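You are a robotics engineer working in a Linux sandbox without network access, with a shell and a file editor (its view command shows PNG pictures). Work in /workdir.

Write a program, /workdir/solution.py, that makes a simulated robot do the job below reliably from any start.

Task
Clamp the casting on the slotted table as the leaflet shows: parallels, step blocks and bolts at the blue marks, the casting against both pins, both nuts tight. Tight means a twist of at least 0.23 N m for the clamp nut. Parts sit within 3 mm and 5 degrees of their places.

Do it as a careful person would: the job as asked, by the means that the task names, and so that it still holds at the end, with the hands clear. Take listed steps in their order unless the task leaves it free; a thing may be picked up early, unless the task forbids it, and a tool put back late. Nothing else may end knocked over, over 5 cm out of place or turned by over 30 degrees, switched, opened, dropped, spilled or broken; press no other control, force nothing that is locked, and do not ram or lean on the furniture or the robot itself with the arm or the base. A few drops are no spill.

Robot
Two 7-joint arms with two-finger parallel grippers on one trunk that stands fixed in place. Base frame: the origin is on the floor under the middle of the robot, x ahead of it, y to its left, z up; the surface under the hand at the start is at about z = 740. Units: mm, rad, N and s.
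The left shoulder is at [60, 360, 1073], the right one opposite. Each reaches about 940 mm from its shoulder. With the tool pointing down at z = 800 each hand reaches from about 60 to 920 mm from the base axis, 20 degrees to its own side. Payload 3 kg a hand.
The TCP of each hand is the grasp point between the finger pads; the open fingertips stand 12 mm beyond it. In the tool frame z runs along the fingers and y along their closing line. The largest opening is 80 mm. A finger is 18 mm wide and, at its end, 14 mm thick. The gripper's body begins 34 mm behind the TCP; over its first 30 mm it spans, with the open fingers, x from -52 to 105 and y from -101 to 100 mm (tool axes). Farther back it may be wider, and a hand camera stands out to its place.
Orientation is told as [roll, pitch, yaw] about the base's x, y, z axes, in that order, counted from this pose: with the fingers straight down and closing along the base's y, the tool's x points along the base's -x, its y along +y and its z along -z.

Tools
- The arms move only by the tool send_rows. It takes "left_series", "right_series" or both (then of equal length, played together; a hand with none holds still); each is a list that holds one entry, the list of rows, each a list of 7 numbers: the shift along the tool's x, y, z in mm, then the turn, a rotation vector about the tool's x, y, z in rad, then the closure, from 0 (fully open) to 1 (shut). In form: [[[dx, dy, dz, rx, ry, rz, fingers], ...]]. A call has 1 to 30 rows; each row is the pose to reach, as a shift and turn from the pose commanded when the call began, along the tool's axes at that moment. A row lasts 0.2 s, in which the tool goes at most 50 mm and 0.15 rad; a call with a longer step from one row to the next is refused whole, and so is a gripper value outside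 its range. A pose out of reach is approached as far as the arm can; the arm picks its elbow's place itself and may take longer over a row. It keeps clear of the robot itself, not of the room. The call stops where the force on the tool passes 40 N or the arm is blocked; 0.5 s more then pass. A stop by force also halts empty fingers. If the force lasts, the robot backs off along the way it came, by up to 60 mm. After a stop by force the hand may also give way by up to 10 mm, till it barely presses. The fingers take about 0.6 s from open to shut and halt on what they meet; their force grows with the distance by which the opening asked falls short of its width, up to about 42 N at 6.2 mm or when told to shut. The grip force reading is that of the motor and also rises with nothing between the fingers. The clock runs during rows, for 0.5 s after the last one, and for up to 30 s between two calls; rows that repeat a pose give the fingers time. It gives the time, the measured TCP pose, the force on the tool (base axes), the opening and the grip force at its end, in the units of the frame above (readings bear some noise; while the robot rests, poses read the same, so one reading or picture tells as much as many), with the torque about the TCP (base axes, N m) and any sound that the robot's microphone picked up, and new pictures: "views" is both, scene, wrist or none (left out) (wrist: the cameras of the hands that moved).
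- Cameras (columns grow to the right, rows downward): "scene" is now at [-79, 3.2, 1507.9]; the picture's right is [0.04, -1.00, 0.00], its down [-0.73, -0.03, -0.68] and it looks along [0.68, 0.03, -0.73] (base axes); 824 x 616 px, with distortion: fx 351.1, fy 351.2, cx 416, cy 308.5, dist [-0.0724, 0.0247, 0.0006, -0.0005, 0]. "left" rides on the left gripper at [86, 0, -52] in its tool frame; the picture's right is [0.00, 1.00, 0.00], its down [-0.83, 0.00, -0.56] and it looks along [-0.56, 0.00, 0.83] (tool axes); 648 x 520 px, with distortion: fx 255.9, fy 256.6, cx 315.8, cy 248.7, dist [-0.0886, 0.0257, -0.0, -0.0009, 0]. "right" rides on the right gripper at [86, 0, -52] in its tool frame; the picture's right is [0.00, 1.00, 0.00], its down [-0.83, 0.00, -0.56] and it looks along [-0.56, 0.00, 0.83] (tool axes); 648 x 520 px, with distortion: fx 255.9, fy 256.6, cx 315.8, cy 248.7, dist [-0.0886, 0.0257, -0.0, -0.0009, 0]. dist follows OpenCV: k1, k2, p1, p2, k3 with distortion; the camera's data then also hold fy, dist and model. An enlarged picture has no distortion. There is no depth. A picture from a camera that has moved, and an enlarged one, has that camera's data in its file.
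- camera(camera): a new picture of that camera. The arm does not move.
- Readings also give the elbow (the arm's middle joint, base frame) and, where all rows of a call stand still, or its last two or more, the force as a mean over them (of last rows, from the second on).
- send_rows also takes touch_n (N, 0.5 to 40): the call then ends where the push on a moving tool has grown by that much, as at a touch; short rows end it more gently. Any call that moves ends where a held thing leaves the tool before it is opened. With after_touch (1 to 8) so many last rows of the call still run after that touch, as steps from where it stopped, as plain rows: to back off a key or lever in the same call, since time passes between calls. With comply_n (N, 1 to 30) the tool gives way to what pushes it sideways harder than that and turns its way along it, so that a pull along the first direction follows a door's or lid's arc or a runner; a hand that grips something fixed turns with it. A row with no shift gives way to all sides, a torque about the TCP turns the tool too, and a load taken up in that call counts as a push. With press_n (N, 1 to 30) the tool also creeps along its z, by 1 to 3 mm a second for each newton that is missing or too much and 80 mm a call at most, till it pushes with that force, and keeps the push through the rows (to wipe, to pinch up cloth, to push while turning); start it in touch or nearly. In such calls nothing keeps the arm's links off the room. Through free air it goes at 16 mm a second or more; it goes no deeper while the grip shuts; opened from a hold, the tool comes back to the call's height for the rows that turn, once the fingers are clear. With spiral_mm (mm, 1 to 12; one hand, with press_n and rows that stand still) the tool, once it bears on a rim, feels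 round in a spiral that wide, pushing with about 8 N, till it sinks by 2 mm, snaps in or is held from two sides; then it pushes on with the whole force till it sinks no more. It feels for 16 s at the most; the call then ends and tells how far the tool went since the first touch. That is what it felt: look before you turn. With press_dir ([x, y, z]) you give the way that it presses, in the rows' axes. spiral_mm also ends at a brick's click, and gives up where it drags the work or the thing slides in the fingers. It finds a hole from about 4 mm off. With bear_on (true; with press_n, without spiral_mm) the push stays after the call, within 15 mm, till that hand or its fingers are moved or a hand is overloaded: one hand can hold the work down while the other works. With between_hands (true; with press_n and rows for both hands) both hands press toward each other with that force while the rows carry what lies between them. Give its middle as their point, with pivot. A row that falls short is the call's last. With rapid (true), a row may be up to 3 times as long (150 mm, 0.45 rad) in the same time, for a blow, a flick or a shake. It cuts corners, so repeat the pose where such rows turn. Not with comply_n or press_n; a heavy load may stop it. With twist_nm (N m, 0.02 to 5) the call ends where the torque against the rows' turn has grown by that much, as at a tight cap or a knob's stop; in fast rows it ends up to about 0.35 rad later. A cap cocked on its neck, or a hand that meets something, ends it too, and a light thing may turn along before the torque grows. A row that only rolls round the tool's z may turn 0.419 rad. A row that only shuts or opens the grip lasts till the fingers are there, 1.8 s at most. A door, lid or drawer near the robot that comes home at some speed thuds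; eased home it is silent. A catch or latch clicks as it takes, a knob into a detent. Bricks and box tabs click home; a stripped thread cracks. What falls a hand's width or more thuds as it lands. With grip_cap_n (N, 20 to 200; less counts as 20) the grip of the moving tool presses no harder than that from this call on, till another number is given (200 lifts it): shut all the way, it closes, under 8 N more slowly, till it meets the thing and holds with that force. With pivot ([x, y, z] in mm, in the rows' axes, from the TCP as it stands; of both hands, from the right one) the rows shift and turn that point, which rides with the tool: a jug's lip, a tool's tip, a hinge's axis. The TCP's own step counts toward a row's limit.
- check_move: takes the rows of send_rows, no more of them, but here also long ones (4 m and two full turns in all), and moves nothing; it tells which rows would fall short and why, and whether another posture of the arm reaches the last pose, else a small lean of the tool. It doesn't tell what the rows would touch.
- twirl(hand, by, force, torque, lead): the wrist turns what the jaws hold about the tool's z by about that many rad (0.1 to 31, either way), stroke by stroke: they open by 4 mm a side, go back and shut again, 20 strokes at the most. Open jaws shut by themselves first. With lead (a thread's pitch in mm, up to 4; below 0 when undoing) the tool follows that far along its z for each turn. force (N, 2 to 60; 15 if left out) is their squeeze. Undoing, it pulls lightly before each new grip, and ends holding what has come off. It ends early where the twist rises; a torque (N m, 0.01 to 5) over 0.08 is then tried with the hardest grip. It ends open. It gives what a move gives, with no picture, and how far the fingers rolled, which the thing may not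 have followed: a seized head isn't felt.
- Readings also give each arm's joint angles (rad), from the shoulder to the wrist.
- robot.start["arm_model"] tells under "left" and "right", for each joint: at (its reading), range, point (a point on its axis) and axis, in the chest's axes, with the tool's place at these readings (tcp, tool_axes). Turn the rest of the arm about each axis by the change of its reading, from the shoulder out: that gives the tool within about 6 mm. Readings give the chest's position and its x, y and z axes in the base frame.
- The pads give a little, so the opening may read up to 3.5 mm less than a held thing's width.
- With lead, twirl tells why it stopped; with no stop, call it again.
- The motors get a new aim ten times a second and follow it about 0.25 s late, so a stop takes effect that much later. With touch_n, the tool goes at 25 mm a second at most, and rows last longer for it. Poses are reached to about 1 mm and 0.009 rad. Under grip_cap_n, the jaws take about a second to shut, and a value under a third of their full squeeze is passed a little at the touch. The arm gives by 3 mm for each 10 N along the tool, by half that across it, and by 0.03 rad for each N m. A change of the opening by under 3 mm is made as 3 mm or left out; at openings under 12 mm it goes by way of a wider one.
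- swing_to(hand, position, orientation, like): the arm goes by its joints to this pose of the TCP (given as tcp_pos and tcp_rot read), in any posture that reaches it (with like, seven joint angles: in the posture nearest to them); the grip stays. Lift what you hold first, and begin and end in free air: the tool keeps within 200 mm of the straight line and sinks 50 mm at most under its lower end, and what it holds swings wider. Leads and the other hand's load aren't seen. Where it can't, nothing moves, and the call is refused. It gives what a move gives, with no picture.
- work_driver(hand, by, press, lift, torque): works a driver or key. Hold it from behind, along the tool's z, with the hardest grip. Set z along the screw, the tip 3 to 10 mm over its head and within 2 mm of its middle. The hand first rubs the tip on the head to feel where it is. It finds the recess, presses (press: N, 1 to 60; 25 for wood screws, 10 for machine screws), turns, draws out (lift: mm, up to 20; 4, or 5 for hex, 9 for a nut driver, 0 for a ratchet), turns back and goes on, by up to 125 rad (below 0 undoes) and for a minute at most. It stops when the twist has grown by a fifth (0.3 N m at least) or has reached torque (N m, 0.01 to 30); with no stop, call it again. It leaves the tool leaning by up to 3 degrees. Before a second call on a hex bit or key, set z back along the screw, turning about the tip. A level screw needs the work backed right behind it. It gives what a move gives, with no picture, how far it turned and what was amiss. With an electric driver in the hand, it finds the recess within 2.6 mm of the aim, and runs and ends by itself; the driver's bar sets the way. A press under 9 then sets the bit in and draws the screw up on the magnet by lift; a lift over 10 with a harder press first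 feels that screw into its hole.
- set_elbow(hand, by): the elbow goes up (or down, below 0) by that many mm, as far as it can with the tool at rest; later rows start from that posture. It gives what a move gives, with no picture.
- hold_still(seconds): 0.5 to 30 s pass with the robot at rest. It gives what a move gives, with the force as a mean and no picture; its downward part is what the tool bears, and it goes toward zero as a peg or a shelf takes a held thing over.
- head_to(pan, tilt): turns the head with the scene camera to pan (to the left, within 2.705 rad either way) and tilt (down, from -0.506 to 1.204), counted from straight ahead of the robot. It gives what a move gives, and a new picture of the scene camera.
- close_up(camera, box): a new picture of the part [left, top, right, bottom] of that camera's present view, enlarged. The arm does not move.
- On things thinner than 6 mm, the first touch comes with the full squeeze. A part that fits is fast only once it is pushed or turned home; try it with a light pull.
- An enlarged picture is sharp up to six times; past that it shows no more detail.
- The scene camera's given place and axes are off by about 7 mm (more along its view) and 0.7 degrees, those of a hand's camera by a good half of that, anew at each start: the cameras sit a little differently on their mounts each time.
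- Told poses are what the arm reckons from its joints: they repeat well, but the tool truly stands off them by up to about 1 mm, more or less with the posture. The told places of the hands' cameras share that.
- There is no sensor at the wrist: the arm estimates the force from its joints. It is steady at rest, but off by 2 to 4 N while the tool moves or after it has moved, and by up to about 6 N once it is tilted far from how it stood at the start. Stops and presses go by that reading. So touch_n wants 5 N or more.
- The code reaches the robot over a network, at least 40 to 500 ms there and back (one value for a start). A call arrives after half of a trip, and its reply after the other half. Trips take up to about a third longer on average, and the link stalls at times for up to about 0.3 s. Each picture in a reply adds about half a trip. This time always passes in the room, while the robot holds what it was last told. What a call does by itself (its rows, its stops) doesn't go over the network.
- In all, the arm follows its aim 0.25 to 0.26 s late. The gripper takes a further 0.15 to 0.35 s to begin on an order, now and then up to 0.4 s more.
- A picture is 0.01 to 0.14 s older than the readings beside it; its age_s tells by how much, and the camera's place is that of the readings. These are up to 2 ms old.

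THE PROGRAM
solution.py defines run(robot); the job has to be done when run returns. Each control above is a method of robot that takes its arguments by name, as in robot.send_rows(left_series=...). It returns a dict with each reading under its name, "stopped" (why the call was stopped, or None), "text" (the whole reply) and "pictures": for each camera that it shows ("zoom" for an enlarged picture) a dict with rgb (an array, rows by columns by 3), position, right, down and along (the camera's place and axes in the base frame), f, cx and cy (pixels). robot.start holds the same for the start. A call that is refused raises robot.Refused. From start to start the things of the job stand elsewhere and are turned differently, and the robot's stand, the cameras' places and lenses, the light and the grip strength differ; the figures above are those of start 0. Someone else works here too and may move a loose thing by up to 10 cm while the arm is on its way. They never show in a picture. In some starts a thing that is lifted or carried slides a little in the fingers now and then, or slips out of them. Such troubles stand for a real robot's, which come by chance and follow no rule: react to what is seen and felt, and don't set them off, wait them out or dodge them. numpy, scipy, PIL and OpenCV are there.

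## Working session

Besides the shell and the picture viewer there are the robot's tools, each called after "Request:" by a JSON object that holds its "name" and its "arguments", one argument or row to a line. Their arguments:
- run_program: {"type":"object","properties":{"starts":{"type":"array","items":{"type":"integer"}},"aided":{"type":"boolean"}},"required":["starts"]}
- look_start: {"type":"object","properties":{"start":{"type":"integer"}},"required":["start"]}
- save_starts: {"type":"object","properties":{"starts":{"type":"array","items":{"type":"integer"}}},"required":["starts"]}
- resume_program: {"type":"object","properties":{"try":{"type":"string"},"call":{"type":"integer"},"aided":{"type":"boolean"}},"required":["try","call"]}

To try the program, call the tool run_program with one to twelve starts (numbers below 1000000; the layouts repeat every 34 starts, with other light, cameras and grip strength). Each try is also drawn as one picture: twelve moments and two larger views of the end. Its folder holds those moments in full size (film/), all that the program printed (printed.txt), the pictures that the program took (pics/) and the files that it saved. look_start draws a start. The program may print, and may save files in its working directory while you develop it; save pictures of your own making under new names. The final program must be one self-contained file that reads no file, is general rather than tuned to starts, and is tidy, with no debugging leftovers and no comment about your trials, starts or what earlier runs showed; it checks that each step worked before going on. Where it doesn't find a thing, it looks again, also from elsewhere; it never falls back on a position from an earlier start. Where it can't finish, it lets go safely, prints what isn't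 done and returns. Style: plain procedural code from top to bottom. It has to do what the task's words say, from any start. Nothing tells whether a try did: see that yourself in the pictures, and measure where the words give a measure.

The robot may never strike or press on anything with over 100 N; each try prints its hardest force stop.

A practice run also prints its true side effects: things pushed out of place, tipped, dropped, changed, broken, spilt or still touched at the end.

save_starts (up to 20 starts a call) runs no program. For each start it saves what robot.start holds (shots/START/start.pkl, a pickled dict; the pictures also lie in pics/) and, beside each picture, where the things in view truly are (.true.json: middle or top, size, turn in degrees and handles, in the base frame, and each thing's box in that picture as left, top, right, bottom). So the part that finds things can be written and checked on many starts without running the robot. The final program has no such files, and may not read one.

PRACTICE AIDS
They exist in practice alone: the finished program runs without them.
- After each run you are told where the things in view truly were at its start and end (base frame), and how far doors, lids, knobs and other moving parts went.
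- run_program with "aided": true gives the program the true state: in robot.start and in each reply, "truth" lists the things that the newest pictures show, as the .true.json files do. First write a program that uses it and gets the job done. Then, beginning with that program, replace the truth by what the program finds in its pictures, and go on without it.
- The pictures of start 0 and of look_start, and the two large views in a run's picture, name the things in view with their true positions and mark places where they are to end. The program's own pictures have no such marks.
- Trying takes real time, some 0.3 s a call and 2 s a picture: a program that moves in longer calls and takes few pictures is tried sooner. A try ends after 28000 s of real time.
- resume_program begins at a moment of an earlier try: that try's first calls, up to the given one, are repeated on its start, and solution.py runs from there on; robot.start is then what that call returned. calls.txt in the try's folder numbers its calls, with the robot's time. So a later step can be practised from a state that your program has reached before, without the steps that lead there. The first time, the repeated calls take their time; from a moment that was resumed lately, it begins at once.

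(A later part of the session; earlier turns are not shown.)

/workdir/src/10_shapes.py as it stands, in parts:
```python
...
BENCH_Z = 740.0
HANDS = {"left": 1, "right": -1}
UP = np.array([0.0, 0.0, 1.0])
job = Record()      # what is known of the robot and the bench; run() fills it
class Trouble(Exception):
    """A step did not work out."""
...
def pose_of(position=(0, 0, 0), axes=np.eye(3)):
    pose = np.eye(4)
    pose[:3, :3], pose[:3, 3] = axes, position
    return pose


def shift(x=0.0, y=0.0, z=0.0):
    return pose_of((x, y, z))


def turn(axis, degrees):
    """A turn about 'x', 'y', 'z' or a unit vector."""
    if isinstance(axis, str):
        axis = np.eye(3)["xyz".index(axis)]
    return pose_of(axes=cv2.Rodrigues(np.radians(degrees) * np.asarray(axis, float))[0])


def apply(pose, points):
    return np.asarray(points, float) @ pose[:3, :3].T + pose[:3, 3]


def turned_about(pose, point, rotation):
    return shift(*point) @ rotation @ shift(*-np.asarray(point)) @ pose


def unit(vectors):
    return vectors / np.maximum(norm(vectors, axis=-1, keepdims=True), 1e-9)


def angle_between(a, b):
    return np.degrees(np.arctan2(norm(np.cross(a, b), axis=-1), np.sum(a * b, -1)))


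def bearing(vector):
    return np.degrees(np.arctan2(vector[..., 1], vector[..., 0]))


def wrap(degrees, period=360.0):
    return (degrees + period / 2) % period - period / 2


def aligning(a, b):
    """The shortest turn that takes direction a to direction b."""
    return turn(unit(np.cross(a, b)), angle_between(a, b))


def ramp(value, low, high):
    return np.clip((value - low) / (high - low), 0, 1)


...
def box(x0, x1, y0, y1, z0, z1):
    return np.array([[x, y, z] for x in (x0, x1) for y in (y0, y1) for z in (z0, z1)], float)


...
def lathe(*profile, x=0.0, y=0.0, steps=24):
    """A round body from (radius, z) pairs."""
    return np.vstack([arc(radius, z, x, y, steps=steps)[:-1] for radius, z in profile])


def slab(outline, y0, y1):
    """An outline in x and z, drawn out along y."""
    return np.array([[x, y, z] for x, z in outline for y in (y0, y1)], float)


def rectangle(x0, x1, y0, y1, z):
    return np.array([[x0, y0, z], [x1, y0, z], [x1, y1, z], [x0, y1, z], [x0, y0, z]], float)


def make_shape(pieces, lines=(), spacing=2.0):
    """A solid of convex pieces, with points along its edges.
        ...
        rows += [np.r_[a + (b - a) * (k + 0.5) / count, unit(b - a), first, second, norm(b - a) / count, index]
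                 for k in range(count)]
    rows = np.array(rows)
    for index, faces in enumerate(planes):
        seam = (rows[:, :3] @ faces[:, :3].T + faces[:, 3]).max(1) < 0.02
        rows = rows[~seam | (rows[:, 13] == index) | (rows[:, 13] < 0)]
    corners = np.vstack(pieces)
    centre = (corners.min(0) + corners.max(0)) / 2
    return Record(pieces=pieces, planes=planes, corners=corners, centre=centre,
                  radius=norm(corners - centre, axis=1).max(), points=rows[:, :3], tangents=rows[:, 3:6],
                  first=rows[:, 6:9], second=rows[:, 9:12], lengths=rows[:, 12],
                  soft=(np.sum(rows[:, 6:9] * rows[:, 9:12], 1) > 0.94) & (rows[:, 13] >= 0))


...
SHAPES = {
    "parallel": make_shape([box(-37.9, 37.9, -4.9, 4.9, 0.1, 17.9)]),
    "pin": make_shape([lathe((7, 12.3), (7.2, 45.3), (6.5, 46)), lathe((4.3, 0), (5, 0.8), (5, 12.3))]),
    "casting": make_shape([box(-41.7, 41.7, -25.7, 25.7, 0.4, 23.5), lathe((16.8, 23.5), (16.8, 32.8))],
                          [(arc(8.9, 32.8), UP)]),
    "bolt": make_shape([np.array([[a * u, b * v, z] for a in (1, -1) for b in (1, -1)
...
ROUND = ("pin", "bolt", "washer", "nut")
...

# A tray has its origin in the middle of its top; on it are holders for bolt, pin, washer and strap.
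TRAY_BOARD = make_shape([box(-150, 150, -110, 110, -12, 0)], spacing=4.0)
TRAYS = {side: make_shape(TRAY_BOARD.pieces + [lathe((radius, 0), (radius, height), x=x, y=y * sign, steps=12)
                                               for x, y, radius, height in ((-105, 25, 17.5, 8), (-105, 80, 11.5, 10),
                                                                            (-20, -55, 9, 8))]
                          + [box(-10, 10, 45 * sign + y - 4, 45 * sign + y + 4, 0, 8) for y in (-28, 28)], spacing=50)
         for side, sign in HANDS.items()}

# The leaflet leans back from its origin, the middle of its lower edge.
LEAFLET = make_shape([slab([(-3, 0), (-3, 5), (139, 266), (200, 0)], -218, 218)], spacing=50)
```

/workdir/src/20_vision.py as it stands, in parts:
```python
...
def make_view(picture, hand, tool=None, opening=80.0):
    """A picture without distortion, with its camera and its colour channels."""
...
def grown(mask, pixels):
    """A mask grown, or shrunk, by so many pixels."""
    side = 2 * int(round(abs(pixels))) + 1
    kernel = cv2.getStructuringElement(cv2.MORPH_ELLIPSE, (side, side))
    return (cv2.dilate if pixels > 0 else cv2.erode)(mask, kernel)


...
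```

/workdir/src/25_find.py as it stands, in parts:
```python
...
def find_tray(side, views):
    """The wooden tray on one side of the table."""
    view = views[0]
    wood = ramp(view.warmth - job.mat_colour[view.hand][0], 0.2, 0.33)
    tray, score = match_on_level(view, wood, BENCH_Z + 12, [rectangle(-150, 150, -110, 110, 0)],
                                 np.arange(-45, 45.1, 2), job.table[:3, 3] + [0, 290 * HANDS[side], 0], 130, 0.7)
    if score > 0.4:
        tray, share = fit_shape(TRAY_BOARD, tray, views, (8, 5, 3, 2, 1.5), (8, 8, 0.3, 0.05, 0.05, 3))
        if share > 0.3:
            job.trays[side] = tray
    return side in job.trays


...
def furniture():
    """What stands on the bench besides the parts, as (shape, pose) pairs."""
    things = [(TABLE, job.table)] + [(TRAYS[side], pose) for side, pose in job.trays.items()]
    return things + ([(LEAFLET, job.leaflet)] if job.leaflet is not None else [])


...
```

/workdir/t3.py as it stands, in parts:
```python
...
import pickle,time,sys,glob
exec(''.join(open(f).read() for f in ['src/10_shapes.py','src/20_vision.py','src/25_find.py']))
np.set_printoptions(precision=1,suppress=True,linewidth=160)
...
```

```bash
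cd /workdir && head -c 4200 runs/006_start0/printed.txt; echo; cat runs/006_start0/calls.txt | cut -c1-200 | head -30
```

```text
{'at': [0.02915, 0.02025, 0.00157, 2.07869, -0.00087, 1.04196, 0.03124], 'range': [[-2.86234, 2.86234], [-1.72788, 1.72788], [-2.86234, 2.86234], [0.10472, 3.03687], [-2.86234, 2.86234], [-0.57596, 3.12414], [-3.64774, 2.07694]], 'point': [[60.0, 360.0, 0.0], [60.0, 360.0, 0.0], [66.4, 359.8, 315.9], [148.8, 357.3, 314.3], [521.9, 345.7, 192.1], [521.9, 345.7, 192.1], [609.9, 343.1, 85.1]], 'axis': [[0.0, 0.0, -1.0], [0.0292, 0.9996, 0.0], [-0.0202, 0.0006, -0.9998], [0.0309, 0.9995, 0.0], [-0.8634, 0.0267, 0.5038], [0.0313, 0.9995, 0.0007], [-0.0008, -0.0006, 1.0]], 'slides': [False, False, False, False, False, False, False], 'tcp': [610.0, 343.1, -14.9], 'tool_axes': [[-1.0, -0.0001, -0.0008], [-0.0001, 1.0, 0.0006], [0.0008, 0.0006, -1.0]]}
{'stopped': None, 'text': 'every row is in reach', 'every row is in reach': ''}
{'stopped': None, 'text': 'left hand would fall short: row 2 (row 2: the arm is stretched; short by 140.0 mm and 0.0 rad; no clear posture reaches the last pose from here)', 'left hand would fall short': 'row 2 (row 2: the arm is stretched; short by 140.0 mm and 0.0 rad; no clear posture reaches the last pose from here)'}
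{'stopped': None, 'text': 'every row is in reach', 'every row is in reach': ''}
{'stopped': None, 'text': 'left hand would fall short: row 2 (row 2: the arm is stretched; short by 14.0 mm and 0.087 rad; no clear posture reaches the last pose from here; it does with the tool turned by [0.244, -0.367, -0.279] rad about the base axes)', 'left hand would fall short': 'row 2 (row 2: the arm is stretched; short by 14.0 mm and 0.087 rad; no clear posture reaches the last pose from here; it does with the tool turned by [0.244, -0.367, -0.279] rad about the base axes)'}
[654.  73. 772.]
[  0.5  30.6 100.2]
[-0.3 29.4 19.7]
stopped stopped in row 11 (left hand): the force on the tool changed by as much as was asked; the commanded pose now lies on the row's line, as far along as the tool got
time: 12.6
left_tcp_pos: [653.6, 102.3, 784.2]
left_tcp_rot: [0.0, 0.0, -0.005]
left_wrist_force: [0.0, 2.0, -0.3]
left_wrist_torque: [-0.25, 0.05, -0.03]
left_gripper_width: 0.0
left_grip_force: 33.4
left_joint angles: [0.314, 0.721, 0.099, 1.806, -0.112, 0.62, 0.475]
left_elbow: [313.9, 269.1, 1256.1]
right_tcp_pos: [430.8, -479.6, 1100.0]
right_tcp_rot: [0.0, 0.0, 0.0]
right_wrist_force: [0.0, 0.4, 0.5]
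right_wrist_torque: [-0.17, 0.05, -0.08]
right_gripper_width: 79.9
right_grip_force: 0.1
right_joint angles: [0.058, -0.541, -0.328, 2.499, -0.182, 1.166, -0.155]
right_elbow: [-34.0, -391.9, 1384.1]
left joints allow a turn about the tool's z of: [4.712, -2.094]
chest position: [0.1, -0.1, 1073.0]
chest axes: [[1.0, 0.0, 0.0], [0.0, 1.0, 0.0], [0.0, 0.0, 1.0]]
head pan, tilt: [0.038, 0.824]
stopped in row 11 (left hand): the force on the tool changed by as much as was asked; the commanded pose now lies on the row's line, as far along as the tool got
[-0.4 29.3 12.2]
[-0.3 29.3 12.2] [0.1, 2.1, -0.2]
[-0.1 29.5 21.8] [0.5, 1.1, 0.6] 15.2
stopped stopped in row 5 (left hand): the force on the tool changed by as much as was asked; the commanded pose now lies on the row's line, as far along as the tool got
stopped in row 5 (left hand): the force on the tool changed by as much as was asked; the commanded pose now lies on the row's line, as far along as the tool got [ 0.2 29.9 12.2] [0.6, 1.8, 0.6] 17.1
[-0.2 30.4 22.2] [1.0, 0.4, -0.3] 18.3
time: 22.2
left_tcp_pos: [654.4, 102.5, 784.1]
left_tcp_rot: [0.0, -0.002, 0.003]
left_wrist_force: [0.3, 3.0, 6.2]
left_mean force: [0.22, 2.57, 4.59]
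left_wrist_torque: [-0.15, 0.36, 0.11]
left_gripper_width: 0.0
left_grip_force: 32.3
left_joint angles: [0.318, 0.723, 0.096, 1.805, -0.11, 0.62, 0.482]
left_elbow: [315.1, 267.7, 1256.1]
right_tcp_pos: [430.6, -479.5, 1100.1]
right_tcp_rot: [0.0,  [ 0.4 29.5 12.1] [0.3, 3.0, 6.2] 22.2
[-0.6 29.7 38.5] [0.0, 2.3, -2.5] 23.3
10 10.1 0.1 24.7
14 14.0 0.0 26.4
11 11.0 0.1 28.2
30 30.1 0.1 29.8
26 25.9 0.1 31.1
time: 33.7
left_tcp_pos: [854.9, 218.0, 862.6]
left_tcp_rot: [0.002, -0.002, 0.003]
left_wrist_force: [1.1, 1.9, -0.3]
left_wrist_torque: [-0.2, 0.11, -0.11]
left_gripper_width: 0.0
left_grip_force: 32.5
left_joint angles: [
1 0.3 s check_move
2 0.6 s check_move
3 1.1 s check_move
4 1.6 s check_move
5 5.3 s send_rows
6 8.0 s send_rows
7 9.4 s send_rows
8 12.6 s send_rows
9 14.0 s hold_still
10 15.2 s send_rows
11 17.1 s send_rows
12 18.3 s send_rows
13 22.2 s send_rows
14 23.3 s send_rows
15 24.7 s send_rows
16 26.4 s send_rows
17 28.2 s send_rows
18 29.8 s send_rows
19 31.1 s send_rows
20 33.7 s send_rows
21 35.3 s send_rows
```

```bash
cd /workdir
python3 - <<'EOF'
import re
s=open('src/10_shapes.py').read()
a=s.index('# A tray has its origin'); b=s.index('# The leaflet leans')
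s=s[:a]+'''# A tray has its origin in the middle of its top; on it are holders for bolt, pin, washer and strap.
TRAY_BOARD = make_shape([box(-140, 140, -110, 110, -12, 0)], spacing=4.0)
TRAYS = {side: make_shape(TRAY_BOARD.pieces
                          + [lathe((radius, 0), (radius, height), x=x, y=y * sign, steps=12)
                             for x, y, radius, height in ((-100, 25, 17.5, 8), (-100, 80, 11.5, 10), (-15, -55, 9, 8))]
                          + [box(-5, 15, 45 * sign + y - 4, 45 * sign + y + 4, 0, 8) for y in (-28, 28)], spacing=50)
         for side, sign in HANDS.items()}

'''+s[b:]
s=s.replace('''    return Record(pieces=pieces, planes=planes, corners=corners, centre=centre,
''','''    balance = np.average([piece.mean(0) for piece in pieces], 0, [hull.volume for hull in hulls])
    return Record(pieces=pieces, planes=planes, corners=corners, centre=centre, balance=balance,
''')
s+='''
# The hand, in the tool's frame. A finger's origin is on its pad.
FINGER = make_shape([box(-9, 9, 0, 13.7, -6.5, 12),
                     np.vstack([box(-9, 9, 0, 13.7, -7, -6.5), box(-10, 10, 11, 25.5, -24.5, -24)]),
                     box(-10, 10, 11, 25.5, -34, -24)], spacing=50)
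PALM = make_shape([box(-21, 21, -101, 101, -104, -34), box(-52, -21, -17, 17, -82, -45),
                   slab([(92, -48), (108, -69), (88, -90), (21, -100), (21, -80), (71, -60)], -16, 16),
                   lathe((48, -104), (68, -170), (68, -280), steps=10)], spacing=50)
POINTING_DOWN = turn("y", 180)
'''
open('src/10_shapes.py','w').write(s)
s=open('src/25_find.py').read()
s=s.replace('rectangle(-150, 150, -110, 110, 0)','rectangle(-140, 140, -110, 110, 0)')
open('src/25_find.py','w').write(s)
EOF
cat > src/30_motion.py <<'EOF'


# ---------------------------------------------------------------- room for the hands

def skin(shape, spacing):
    """Points all over a shape's surface."""
    points = []
    for piece in shape.pieces:
        for a, b, c in piece[ConvexHull(piece).simplices]:
            count = int(2 * max(norm(a - b), norm(b - c), norm(c - a)) / spacing) + 1
            u, v = np.array(np.triu_indices(count + 1))[:, :, None] / count
            points.append(a * u + b * (v - u) + c * (1 - v))
    points = np.vstack([shape.corners] + points)
    return points[np.unique(np.rint(points / spacing), axis=0, return_index=True)[1]]


FINGER_SKIN = np.vstack([FINGER.corners, skin(FINGER, 4.0)])
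PALM_SKIN = np.vstack([PALM.corners, skin(PALM, 9.0)])
PALM_SKIN = np.vstack([PALM_SKIN[PALM_SKIN[:, 2] > -104], PALM_SKIN[PALM_SKIN[:, 2] <= -104][::8]])
MAP_CORNER, MAP_SIZE = np.array([150.0, -900.0]), np.array([1100, 1800])


def finger_poses(opening):
    return [turn("z", yaw) @ shift(y=opening / 2) for yaw in (0, 180)]


def finger_points(opening):
    return np.vstack([apply(pose, FINGER_SKIN) for pose in finger_poses(opening)])


def hand_points(opening):
    return np.vstack([finger_points(opening), PALM_SKIN])


def height_map(things):
    """The height of the bench and these things over each square millimetre."""
    heights = np.full(MAP_SIZE, BENCH_Z, np.float32)
    for shape, pose in things:
        for piece, faces in zip(shape.pieces, shape.planes):
            corners, faces = apply(pose, piece), faces @ inv(pose)
            low = np.clip(corners[:, :2].min(0) - MAP_CORNER, 0, MAP_SIZE).astype(int)
            high = np.clip(corners[:, :2].max(0) - MAP_CORNER + 2, 0, MAP_SIZE).astype(int)
            window = np.s_[low[0]:high[0], low[1]:high[1]]
            cells = np.moveaxis(np.mgrid[window], 0, -1) + MAP_CORNER
            rising = faces[:, 2] >= 0
            cuts = -(cells @ faces[:, :2].T + faces[:, 3]) / (faces[:, 2] + np.where(rising, 1e-6, -1e-6))
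            top, bottom = cuts[..., rising].min(-1), cuts[..., ~rising].max(-1)
            heights[window] = np.maximum(heights[window], np.where(top > bottom, top, 0))
    return heights


def height_at(heights, points):
    cells = np.clip((points[..., :2] - (MAP_CORNER - 0.5)).astype(int), 0, MAP_SIZE - 1)
    return heights[cells[..., 0], cells[..., 1]]


def headroom(heights, points):
    """How far the lowest of the points stays above the height map."""
    return (points[..., 2] - height_at(heights, points)).min(-1)


def parts_about(*but):
    """The parts whose places are known, as (shape, pose) pairs."""
    return [(SHAPES[part.kind], part.pose) for part in job.parts
            if part.pose is not None and not any(part is other for other in (job.held, *but))]


def hand_in_view(view):
    if view.tool is None:
        return []
    return [(FINGER, view.tool @ pose) for pose in finger_poses(view.opening)] + view.load


def in_the_way(view, others=()):
    """What may hide an edge in a view, as (shape, pose, margin) triples."""
    return ([(shape, pose, 1.0) for shape, pose in hand_in_view(view)]
            + [(shape, pose, -0.4) for shape, pose in others])


def strain(hand, tools):
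    """How awkward tool poses are for an arm; 100 or more is beyond it."""
    x, y, z, position = np.moveaxis(tools[..., :3, :], -1, 0)
    back = job.shoulders[hand] - (position - 207 * z)
    across, aside, along = (np.sum(back * axis, -1) for axis in (x, y, z))
    stretch = np.hypot(np.hypot(across, aside) - 88, along)
    roll = np.degrees(np.arctan2(aside, across))
    near_stop = abs(wrap(roll + 45 * HANDS[hand]))
    return (6 * ramp(stretch, 660, 712) + 100 * (stretch > 712) + abs(roll) / 90
            + 5 * ramp(near_stop, 115, 150) + 100 * (near_stop > 150))


# ---------------------------------------------------------------- moving

def command(name, **arguments):
    """Call the robot and keep its readings."""
    reply = getattr(job.robot, name)(**arguments)
    if "left_tcp_pos" in reply:
        job.readings = reply
    return reply


def tool_of(hand):
    attitude = Rotation.from_euler("xyz", job.readings[hand + "_tcp_rot"]).as_matrix()
    return pose_of(job.readings[hand + "_tcp_pos"], attitude) @ POINTING_DOWN


def opening_of(hand):
    return job.readings[hand + "_gripper_width"]


def rows_for(hand, poses):
    moves = inv(tool_of(hand)) @ np.array(poses)
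    rows = np.c_[moves[:, :3, 3], Rotation.from_matrix(moves[:, :3, :3]).as_rotvec(),
                 np.full(len(moves), job.closure[hand])]
    return {hand + "_series": [rows.tolist()]}


def follow(hand, poses, **options):
    """Go through the poses, a row for each; tells whether something stopped the hand."""
    for first in range(0, len(poses), 30):
        reply = command("send_rows", **rows_for(hand, poses[first:first + 30]), **options)
        if job.held and opening_of(hand) < job.grip.width - 4.5:
            raise Trouble(f"the {job.held.kind} slipped out")
        if reply["stopped"]:
            return True
    return False


def route(hand, start, end, step=35.0, turn_step=7.0):
    """Poses on a straight line, the tool turning the way that its last joint allows."""
    ends = []
    for pose in (start, end):
        lean = aligning(-UP, pose[:3, 2])
        yaw = bearing(-(inv(lean) @ pose)[:3, 0])
        middle = bearing(pose[:3, 3] - job.shoulders[hand]) - 45 * HANDS[hand]
        ends.append(np.r_[pose[:3, 3], np.degrees(cv2.Rodrigues(lean[:3, :3])[0][:, 0]), middle + wrap(yaw - middle)])
    change = ends[1] - ends[0]
    count = int(max(norm(change[:3]) / step, (norm(change[3:6]) + abs(change[6])) / turn_step)) + 1
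    return [shift(*way[:3]) @ turn(unit(way[3:6]), norm(way[3:6])) @ turn("z", way[6]) @ POINTING_DOWN
            for way in np.linspace(*ends, count + 1)[1:]]


def move(hand, target, step=20.0, **options):
    """Go straight to a pose; tells whether something stopped the hand."""
    return follow(hand, route(hand, tool_of(hand), target, step), **options)


def rise(hand, height):
    return move(hand, shift(z=height) @ tool_of(hand), 12.0)


def set_fingers(hand, opening):
    job.closure[hand] = float(np.clip(1 - opening / 80, 0, 1))
    command("send_rows", **rows_for(hand, [tool_of(hand)]))


def way_over(hand, start, end, points, heights):
    """Poses that lead from start to end over everything in between."""
    probes = np.array([start] + route(hand, start, end, 8.0, 3.0))
    room = headroom(heights, points @ probes[:, :3, :3].transpose(0, 2, 1) + probes[:, None, :3, 3])
    cruise = np.max(probes[:, 2, 3] - room + 14, initial=0.0, where=room < 14)
    above = [shift(z=max(0.0, cruise - pose[2, 3])) @ pose for pose in (start, end)]
    step = 25.0 if job.held else 35.0
    return (route(hand, start, above[0], 15.0) + [above[0]] + route(hand, *above, step)
            + [above[1]] + route(hand, above[1], end, 15.0))


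def travel(hand, target):
    """Take a hand, and what it holds, to a pose; the other hand makes way."""
    if job.working not in (hand, None):
        park(job.working)
    job.working = hand
    points = hand_points(opening_of(hand))
    if job.held:
        points = np.vstack([points, apply(job.hold, SHAPES[job.held.kind].points)])
    heights = grown(height_map(furniture() + parts_about()), 6)
    for _ in range(2):
        if follow(hand, way_over(hand, tool_of(hand), target, points, heights)):
            raise Trouble(f"the {hand} hand was stopped on its way")
        miss = inv(target) @ tool_of(hand)
        if norm(miss[:3, 3]) < 4 and np.trace(miss) > 3.997:
            return
        command("swing_to", hand=hand, **swing_goal(hand, target))
    raise Trouble(f"the {hand} hand cannot get there")


def swing_goal(hand, target):
    raise Trouble(f"the {hand} hand cannot get there")


def park(hand):
    """Take a hand up and out to its own side."""
    job.working = None
    travel(hand, shift(430, 480 * HANDS[hand], 1100) @ POINTING_DOWN)
    job.working = None


def within_reach(hand, stations):
    """Ask the robot whether the hand can go through these poses."""
    poses = []
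    for start, end in zip([tool_of(hand)] + stations, stations):
        poses += route(hand, start, end, 300.0, 50.0)
    return "fall short" not in command("check_move", **rows_for(hand, poses[:30]))["text"]


# ---------------------------------------------------------------- looking

def picture_of(hand, point, radius):
    """An enlarged view of what lies within so many mm of a point."""
    lens = job.robot.start["pictures"][hand]
    seen = apply(inv(tool_of(hand) @ job.mounts[hand] @ job.mount_error.get(hand, np.eye(4))), point)
    matrix = np.array([[lens["f"], 0, lens["cx"]], [0, lens["fy"], lens["cy"]], [0, 0, 1]])
    middle = cv2.projectPoints(seen[None], np.zeros(3), np.zeros(3), matrix, np.array(lens["dist"], float))[0].ravel()
    size = np.array(lens["rgb"].shape[1::-1])
    half = size * np.clip(radius * lens["f"] / seen[2] / size[1], 0.085, 0.5)
    middle = np.clip(middle, half, size - half)
    picture = command("close_up", camera=hand, box=[int(edge) for edge in np.r_[middle - half, middle + half]])
    view = make_view(picture["pictures"]["zoom"], hand)
    view.tool, view.opening = tool_of(hand), opening_of(hand)
    return view


def looking_pose(hand, point, distance, azimuth, elevation, aside=10.0):
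    """The tool pose that shows a point from a direction, so many degrees clear of the picture's middle."""
    mount = job.mounts[hand]
    sight = turn("y", aside)[:3, :3] @ mount[:3, 2]
    attitude = turn("z", azimuth) @ turn("y", elevation - 90 + angle_between(sight, UP)) @ POINTING_DOWN
    return shift(*point - apply(attitude, mount[:3, 3] + distance * sight)) @ attitude


def look_at(hand, point, distance, radius, directions):
    """Views of a point from as near to each (azimuth, elevation) as the arm gets."""
    heights = grown(height_map(furniture() + parts_about()), 10)
    ahead = bearing(point - job.shoulders[hand])
    views = []
    for azimuth, elevation in directions:
        offers = [(abs(swing) / 12 + abs(dip) / 6 + back / 25,
                   looking_pose(hand, point, distance + back, ahead + azimuth + swing, elevation + dip))
                  for swing in range(-45, 46, 15) for dip in (10, 0, -10, -20, -30) for back in (0, 50, 120)]
        offers = sorted(((cost + strain(hand, pose), pose) for cost, pose in offers), key=lambda offer: offer[0])
        clear = [pose for cost, pose in offers
                 if cost < 100 and headroom(heights, apply(pose, hand_points(opening_of(hand)))) > 20]
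        pose = next((pose for pose in clear[:6] if within_reach(hand, [pose])), None)
        if pose is None:
            raise Trouble(f"the {hand} hand finds no place to look from")
        travel(hand, pose)
        views.append(picture_of(hand, point, radius))
    return views
EOF
cat > src/40_plan.py <<'EOF'


# ---------------------------------------------------------------- choosing a grip

# Where the pads may squeeze a part: the axis along which they close, and the box between them.
PINCHES = {
    "parallel": [(axis, (-37.9, 37.9, -4.9, 4.9, 0, 18)) for axis in range(3)],
    "casting": [(1, (-42, 42, -25.9, 25.9, 0, 24)), (2, (-15, 15, -15, 15, 0, 33))],
    "block": [(1, (-12, 24, -12, 12, 0, 28)), (1, (0, 24, -12, 12, 0, 42)), (0, (-24, 24, -12, 12, 0, 14)),
              (0, (-12, 24, -12, 12, 14, 28)), (0, (0, 24, -12, 12, 28, 42))],
    "strap": [(1, (-30, 39, -13, 13, 0, 13)), (2, (8, 39, -13, 13, 0, 13))],
    "pin": [(1, (0, 0, -7.2, 7.2, 13, 45))],
    "bolt": [(1, (0, 0, -4.9, 4.9, 8, 86))],
    "washer": [(1, (0, 0, -12.4, 12.4, 0, 5))],
    "nut": [(1, (0, 0, -14.2, 14.2, 4, 16))],
}
# The turns about its middle that leave a part looking the same.
SYMMETRIES = {
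    "parallel": [turn("z", yaw) @ turn("x", roll) for yaw in (0, 180) for roll in (0, 180)],
    "casting": [turn("z", yaw) for yaw in (0, 180)],
    "block": [np.eye(4)],
    "strap": [np.eye(4)],
    "pin": [turn("z", yaw) for yaw in range(0, 360, 15)],
    "bolt": [turn("z", yaw) for yaw in range(0, 360, 90)],
    "washer": [turn("z", yaw) @ turn("x", roll) for yaw in range(0, 360, 15) for roll in (0, 180)],
    "nut": [turn("z", yaw) for yaw in range(0, 360, 15)],
}
# The sides that may be up when a part is put down on the way, by how many quarter turns they leave.
STAGES = {
    "parallel": [[(0, 0, 1), (0, 0, -1)], [(0, 1, 0), (0, -1, 0)]],
    "casting": [[(0, 0, 1)], [(1, 0, 0), (-1, 0, 0)], [(0, 1, 0), (0, -1, 0), (0, 0, -1)]],
    "block": [[(0, 0, 1)], [(0, 1, 0), (0, -1, 0), (-1, 0, 0)]],
    "strap": [[(0, 0, 1)], [(-1, 0, 0)], [(0, 1, 0), (0, -1, 0), (0, 0, -1)]],
    "pin": [[(0, 0, 1)], [(1, 0, 0), (-1, 0, 0)]],
    "bolt": [[(0, 0, 1)], [(1, 0, 0), (-1, 0, 0)]],
    "washer": [[(0, 0, 1), (0, 0, -1)]],
    "nut": [[(0, 0, 1)], [(1, 0, 0), (-1, 0, 0)]],
}


def lookalikes(kind, pose):
    return [pose @ turned_about(np.eye(4), SHAPES[kind].centre, symmetry) for symmetry in SYMMETRIES[kind]]


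def ways_to_grip(part):
    """The attitudes in which the hand may come at a part, each with its pad contact; all in the part's frame."""
    up, ways = part.pose[2, :3], []
    level = 0.0 if part.kind == "bolt" and up[2] > 0.9 else bearing(up)
    for axis, limits in PINCHES[part.kind]:
        low, high = np.reshape(limits, (3, 2)).T.astype(float)
        width = high[axis] - low[axis]
        low[axis] = high[axis] = (low[axis] + high[axis]) / 2
        face = np.stack(np.meshgrid(*[np.linspace(a, b, int(b - a) + 1) for a, b in zip(low, high)]), -1).reshape(-1, 3)
        for spin in range(0, 360, 15) if part.kind in ROUND else (0, 180):
            closing = apply(turn("z", level + spin), np.eye(3)[1]) if part.kind in ROUND else np.eye(3)[axis] * (1 - spin / 90)
            if abs(closing @ up) > 0.45:
                continue
            down = unit(closing * (closing @ up) - up)
            square = [side * sign for side in np.eye(3) for sign in (1, -1) if abs(side @ closing) < 0.01]
            nearest = max(square, key=lambda side: side @ down)
            if part.kind in ROUND and nearest @ down < 0.71:
                nearest = np.cross(closing, UP)
            for pitch in range(0, 360, 5):
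                approach = apply(turn(closing, pitch), nearest)
                if approach @ up < -0.57:
                    ways.append(Record(axes=np.c_[np.cross(closing, approach), closing, approach], face=face,
                                       width=width, spots=None))
    return ways


def clear_spots(way, part, maps):
    """The places for the TCP at which a way to grip has a good hold and room, with their costs and openings."""
    shape = SHAPES[part.kind]
    face, balance = way.face @ way.axes, shape.balance @ way.axes
    middle = np.clip(shape.balance, way.face.min(0), way.face.max(0)) @ way.axes
    spots = np.array([middle + [x, 0, z] for x in (0, -3, 3, -6, 6, -9, 9, -13, 13, -18, 18, -25, 25)
                      for z in np.arange(-60, 12, 1.0 if way.width > 60 or part.kind == "washer" else 1.5)])
    spots = spots[(spots[:, 2] > face[:, 2].min() - 10) & (spots[:, 2] < face[:, 2].min() + 32)]
    on_pad = face - spots[:, None]
    touch = ramp(np.minimum(9 - abs(on_pad[..., 0]), 9.25 - abs(on_pad[..., 2] - 2.75)), 0, 4 if part.kind in ROUND else 2)
    area = touch.sum(1) * (12 if part.kind in ROUND else 1) + 1e-6
    lever = (touch @ face / (touch.sum(1)[:, None] + 1e-6) - balance) * [1, 0, 1] @ way.axes.T
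    sideways = norm(np.cross(lever, part.pose[2, :3]), axis=1) + norm(lever[:, :2], axis=1)
    costs = 50 / np.sqrt(area) + 0.15 * sideways + 0.03 * norm(lever, axis=1)
    costs += (part.kind in ROUND) * 0.3 * abs(on_pad[..., 0].mean(1)) * abs(way.axes[2, 2])
    best = np.argsort(costs)[:160]
    best = best[area[best] > 16]
    spots, costs = spots[best] @ way.axes.T, costs[best]
    tools = apply(part.pose, spots), part.pose[:3, :3] @ way.axes
    costs += crowding(maps.bare, *tools, finger_points(way.width)) + crowding(maps.full, *tools, PALM_SKIN)
    spots, costs, tools = spots[costs < 100], costs[costs < 100], (tools[0][costs < 100], tools[1])
    openings = np.minimum(way.width + np.array([12, 20, 6]), 80)
    extra = np.array([crowding(maps.full, *tools, finger_points(opening)) + cost
                      for opening, cost in zip(openings, (0, 0.3, 1.5))])
    costs += extra.min(0) + 2 * (way.width > 70)
    return spots[costs < 100], costs[costs < 100], openings[extra.argmin(0)][costs < 100]


def crowding(maps, positions, axes, points):
    """The cost of the points' nearness to things, for each position of the tool; 100 is a collision."""
    points = np.float32(points @ axes.T) + np.float32(positions[:, None])
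    tight, wide = (headroom(heights, points) for heights in maps)
    return 100 * (tight < 0.7) + 1.5 * ramp(-tight, -2.5, -0.7) + 1.5 * ramp(-wide, -2.5, 0)


def plan_move(part, goals, steepest=55.0):
    """The easiest way for either hand to take a part and set it in one of the goal poses, or None."""
    bare = height_map(furniture() + parts_about(part))
    full = np.maximum(bare, height_map([(SHAPES[part.kind], part.pose)]))
    maps = Record(bare=(grown(bare, 1), grown(bare, 3)), full=(grown(full, 1), np.maximum(full, grown(bare, 3))))
    ways = ways_to_grip(part)
    if not ways:
        return None
    grips = np.array([pose_of(way.face.mean(0), way.axes) for way in ways])
    picks, places = part.pose @ grips, np.array(goals)[:, None] @ grips
    leans = [angle_between(tools[..., :3, 2], -UP) for tools in (picks, places)]
    fixed = (leans[0] / 22) ** 2 + (leans[1] / 18) ** 2 + 100 * (leans[1] > steepest) + 100 * (abs(places[..., 2, 1]) > 0.3)
    effort = np.array([fixed + strain(hand, picks) + strain(hand, places) + 0.5 * (hand != job.working)
                       + 3 * ramp(-HANDS[hand] * picks[:, 1, 3], 0, 250) for hand in HANDS])
    plans = []
    for index in np.argsort(effort, axis=None)[:1500]:
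        side, goal, number = np.unravel_index(index, effort.shape)
        way, cost = ways[number], effort[side, goal, number]
        if cost >= 100 or len(plans) >= 40:
            break
        if way.spots is None:
            way.spots, way.costs, way.openings = clear_spots(way, part, maps)
        if len(way.spots):
            tools = apply(goals[goal], way.spots), goals[goal][:3, :3] @ way.axes
            releases = np.minimum(way.width + np.array([9, 4.5]), 80)
            extra = np.array([crowding(maps.bare, *tools, hand_points(opening)) + cost
                              for opening, cost in zip(releases, (0, 1))])
            costs = cost + way.costs + extra.min(0)
            best = costs.argmin()
            if costs[best] < 100:
                plans.append(Record(cost=costs[best], hand=list(HANDS)[side], goal=goals[goal], width=way.width,
                                    tool=pose_of(way.spots[best], way.axes), opening=way.openings[best],
                                    release=releases[extra[:, best].argmin()]))
    for plan in sorted(plans, key=lambda plan: plan.cost)[:20]:
        pick, place = part.pose @ plan.tool, plan.goal @ plan.tool
        if within_reach(plan.hand, [shift(z=60) @ pick, pick, shift(z=60) @ pick, shift(z=60) @ place, place]):
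            return plan
    return None


def free_spots(part):
    """Level places with much room around them, in easy reach of both hands; the best first."""
    heights = height_map(furniture() + parts_about(part))
    uneven = grown(heights, 1) - grown(heights, -1) > 1
    off_bench = height_map([(job.bench, shift(z=5))]) <= BENCH_Z
    room = cv2.distanceTransform(np.uint8(~(uneven | off_bench | (heights > BENCH_Z + 13))), cv2.DIST_L2, 3)
    cells = np.argwhere(room[::10, ::10] > SHAPES[part.kind].radius + 18) * 10
    spots = np.c_[cells + MAP_CORNER, heights[tuple(cells.T)]]
    reach = np.max([norm(spots[:, :2] - shoulder[:2], axis=1) for shoulder in job.shoulders.values()], 0)
    costs = np.maximum(reach, 640) - 2 * np.minimum(room[tuple(cells.T)], 80) + 0.1 * norm(spots - part.pose[:3, 3], axis=1)
    chosen = []
    while len(chosen) < 3 and len(spots) and costs.min() < np.inf:
        chosen.append(spots[costs.argmin()])
        costs[norm(spots - chosen[-1], axis=1) < 90] = np.inf
    return chosen


def plan_stopover(part):
    """A move to a free spot that leaves a part nearer to upright, or at least easier to get at."""
    shape, spots = SHAPES[part.kind], free_spots(part)
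    for ups in STAGES[part.kind] + [[part.pose[2, :3]]]:
        if part.kind in ROUND and ups[0][2] == 0:
            ups = [apply(turn("z", bearing(part.pose[2, :3])), up) for up in ups]
        attitudes = [turn("x", 180) if up[2] < -0.999 else aligning(np.array(up, float), UP) for up in ups]
        for spot in spots:
            goals = [shift(*spot) @ turn("z", yaw) @ shift(z=-apply(attitude, shape.corners - shape.centre)[:, 2].min())
                     @ attitude @ shift(*-shape.centre) for attitude in attitudes for yaw in range(0, 360, 15)]
            plan = plan_move(part, goals)
            if plan:
                return plan
    raise Trouble(f"no way to get hold of the {part.kind}")
EOF
```

```text
(no output)
```

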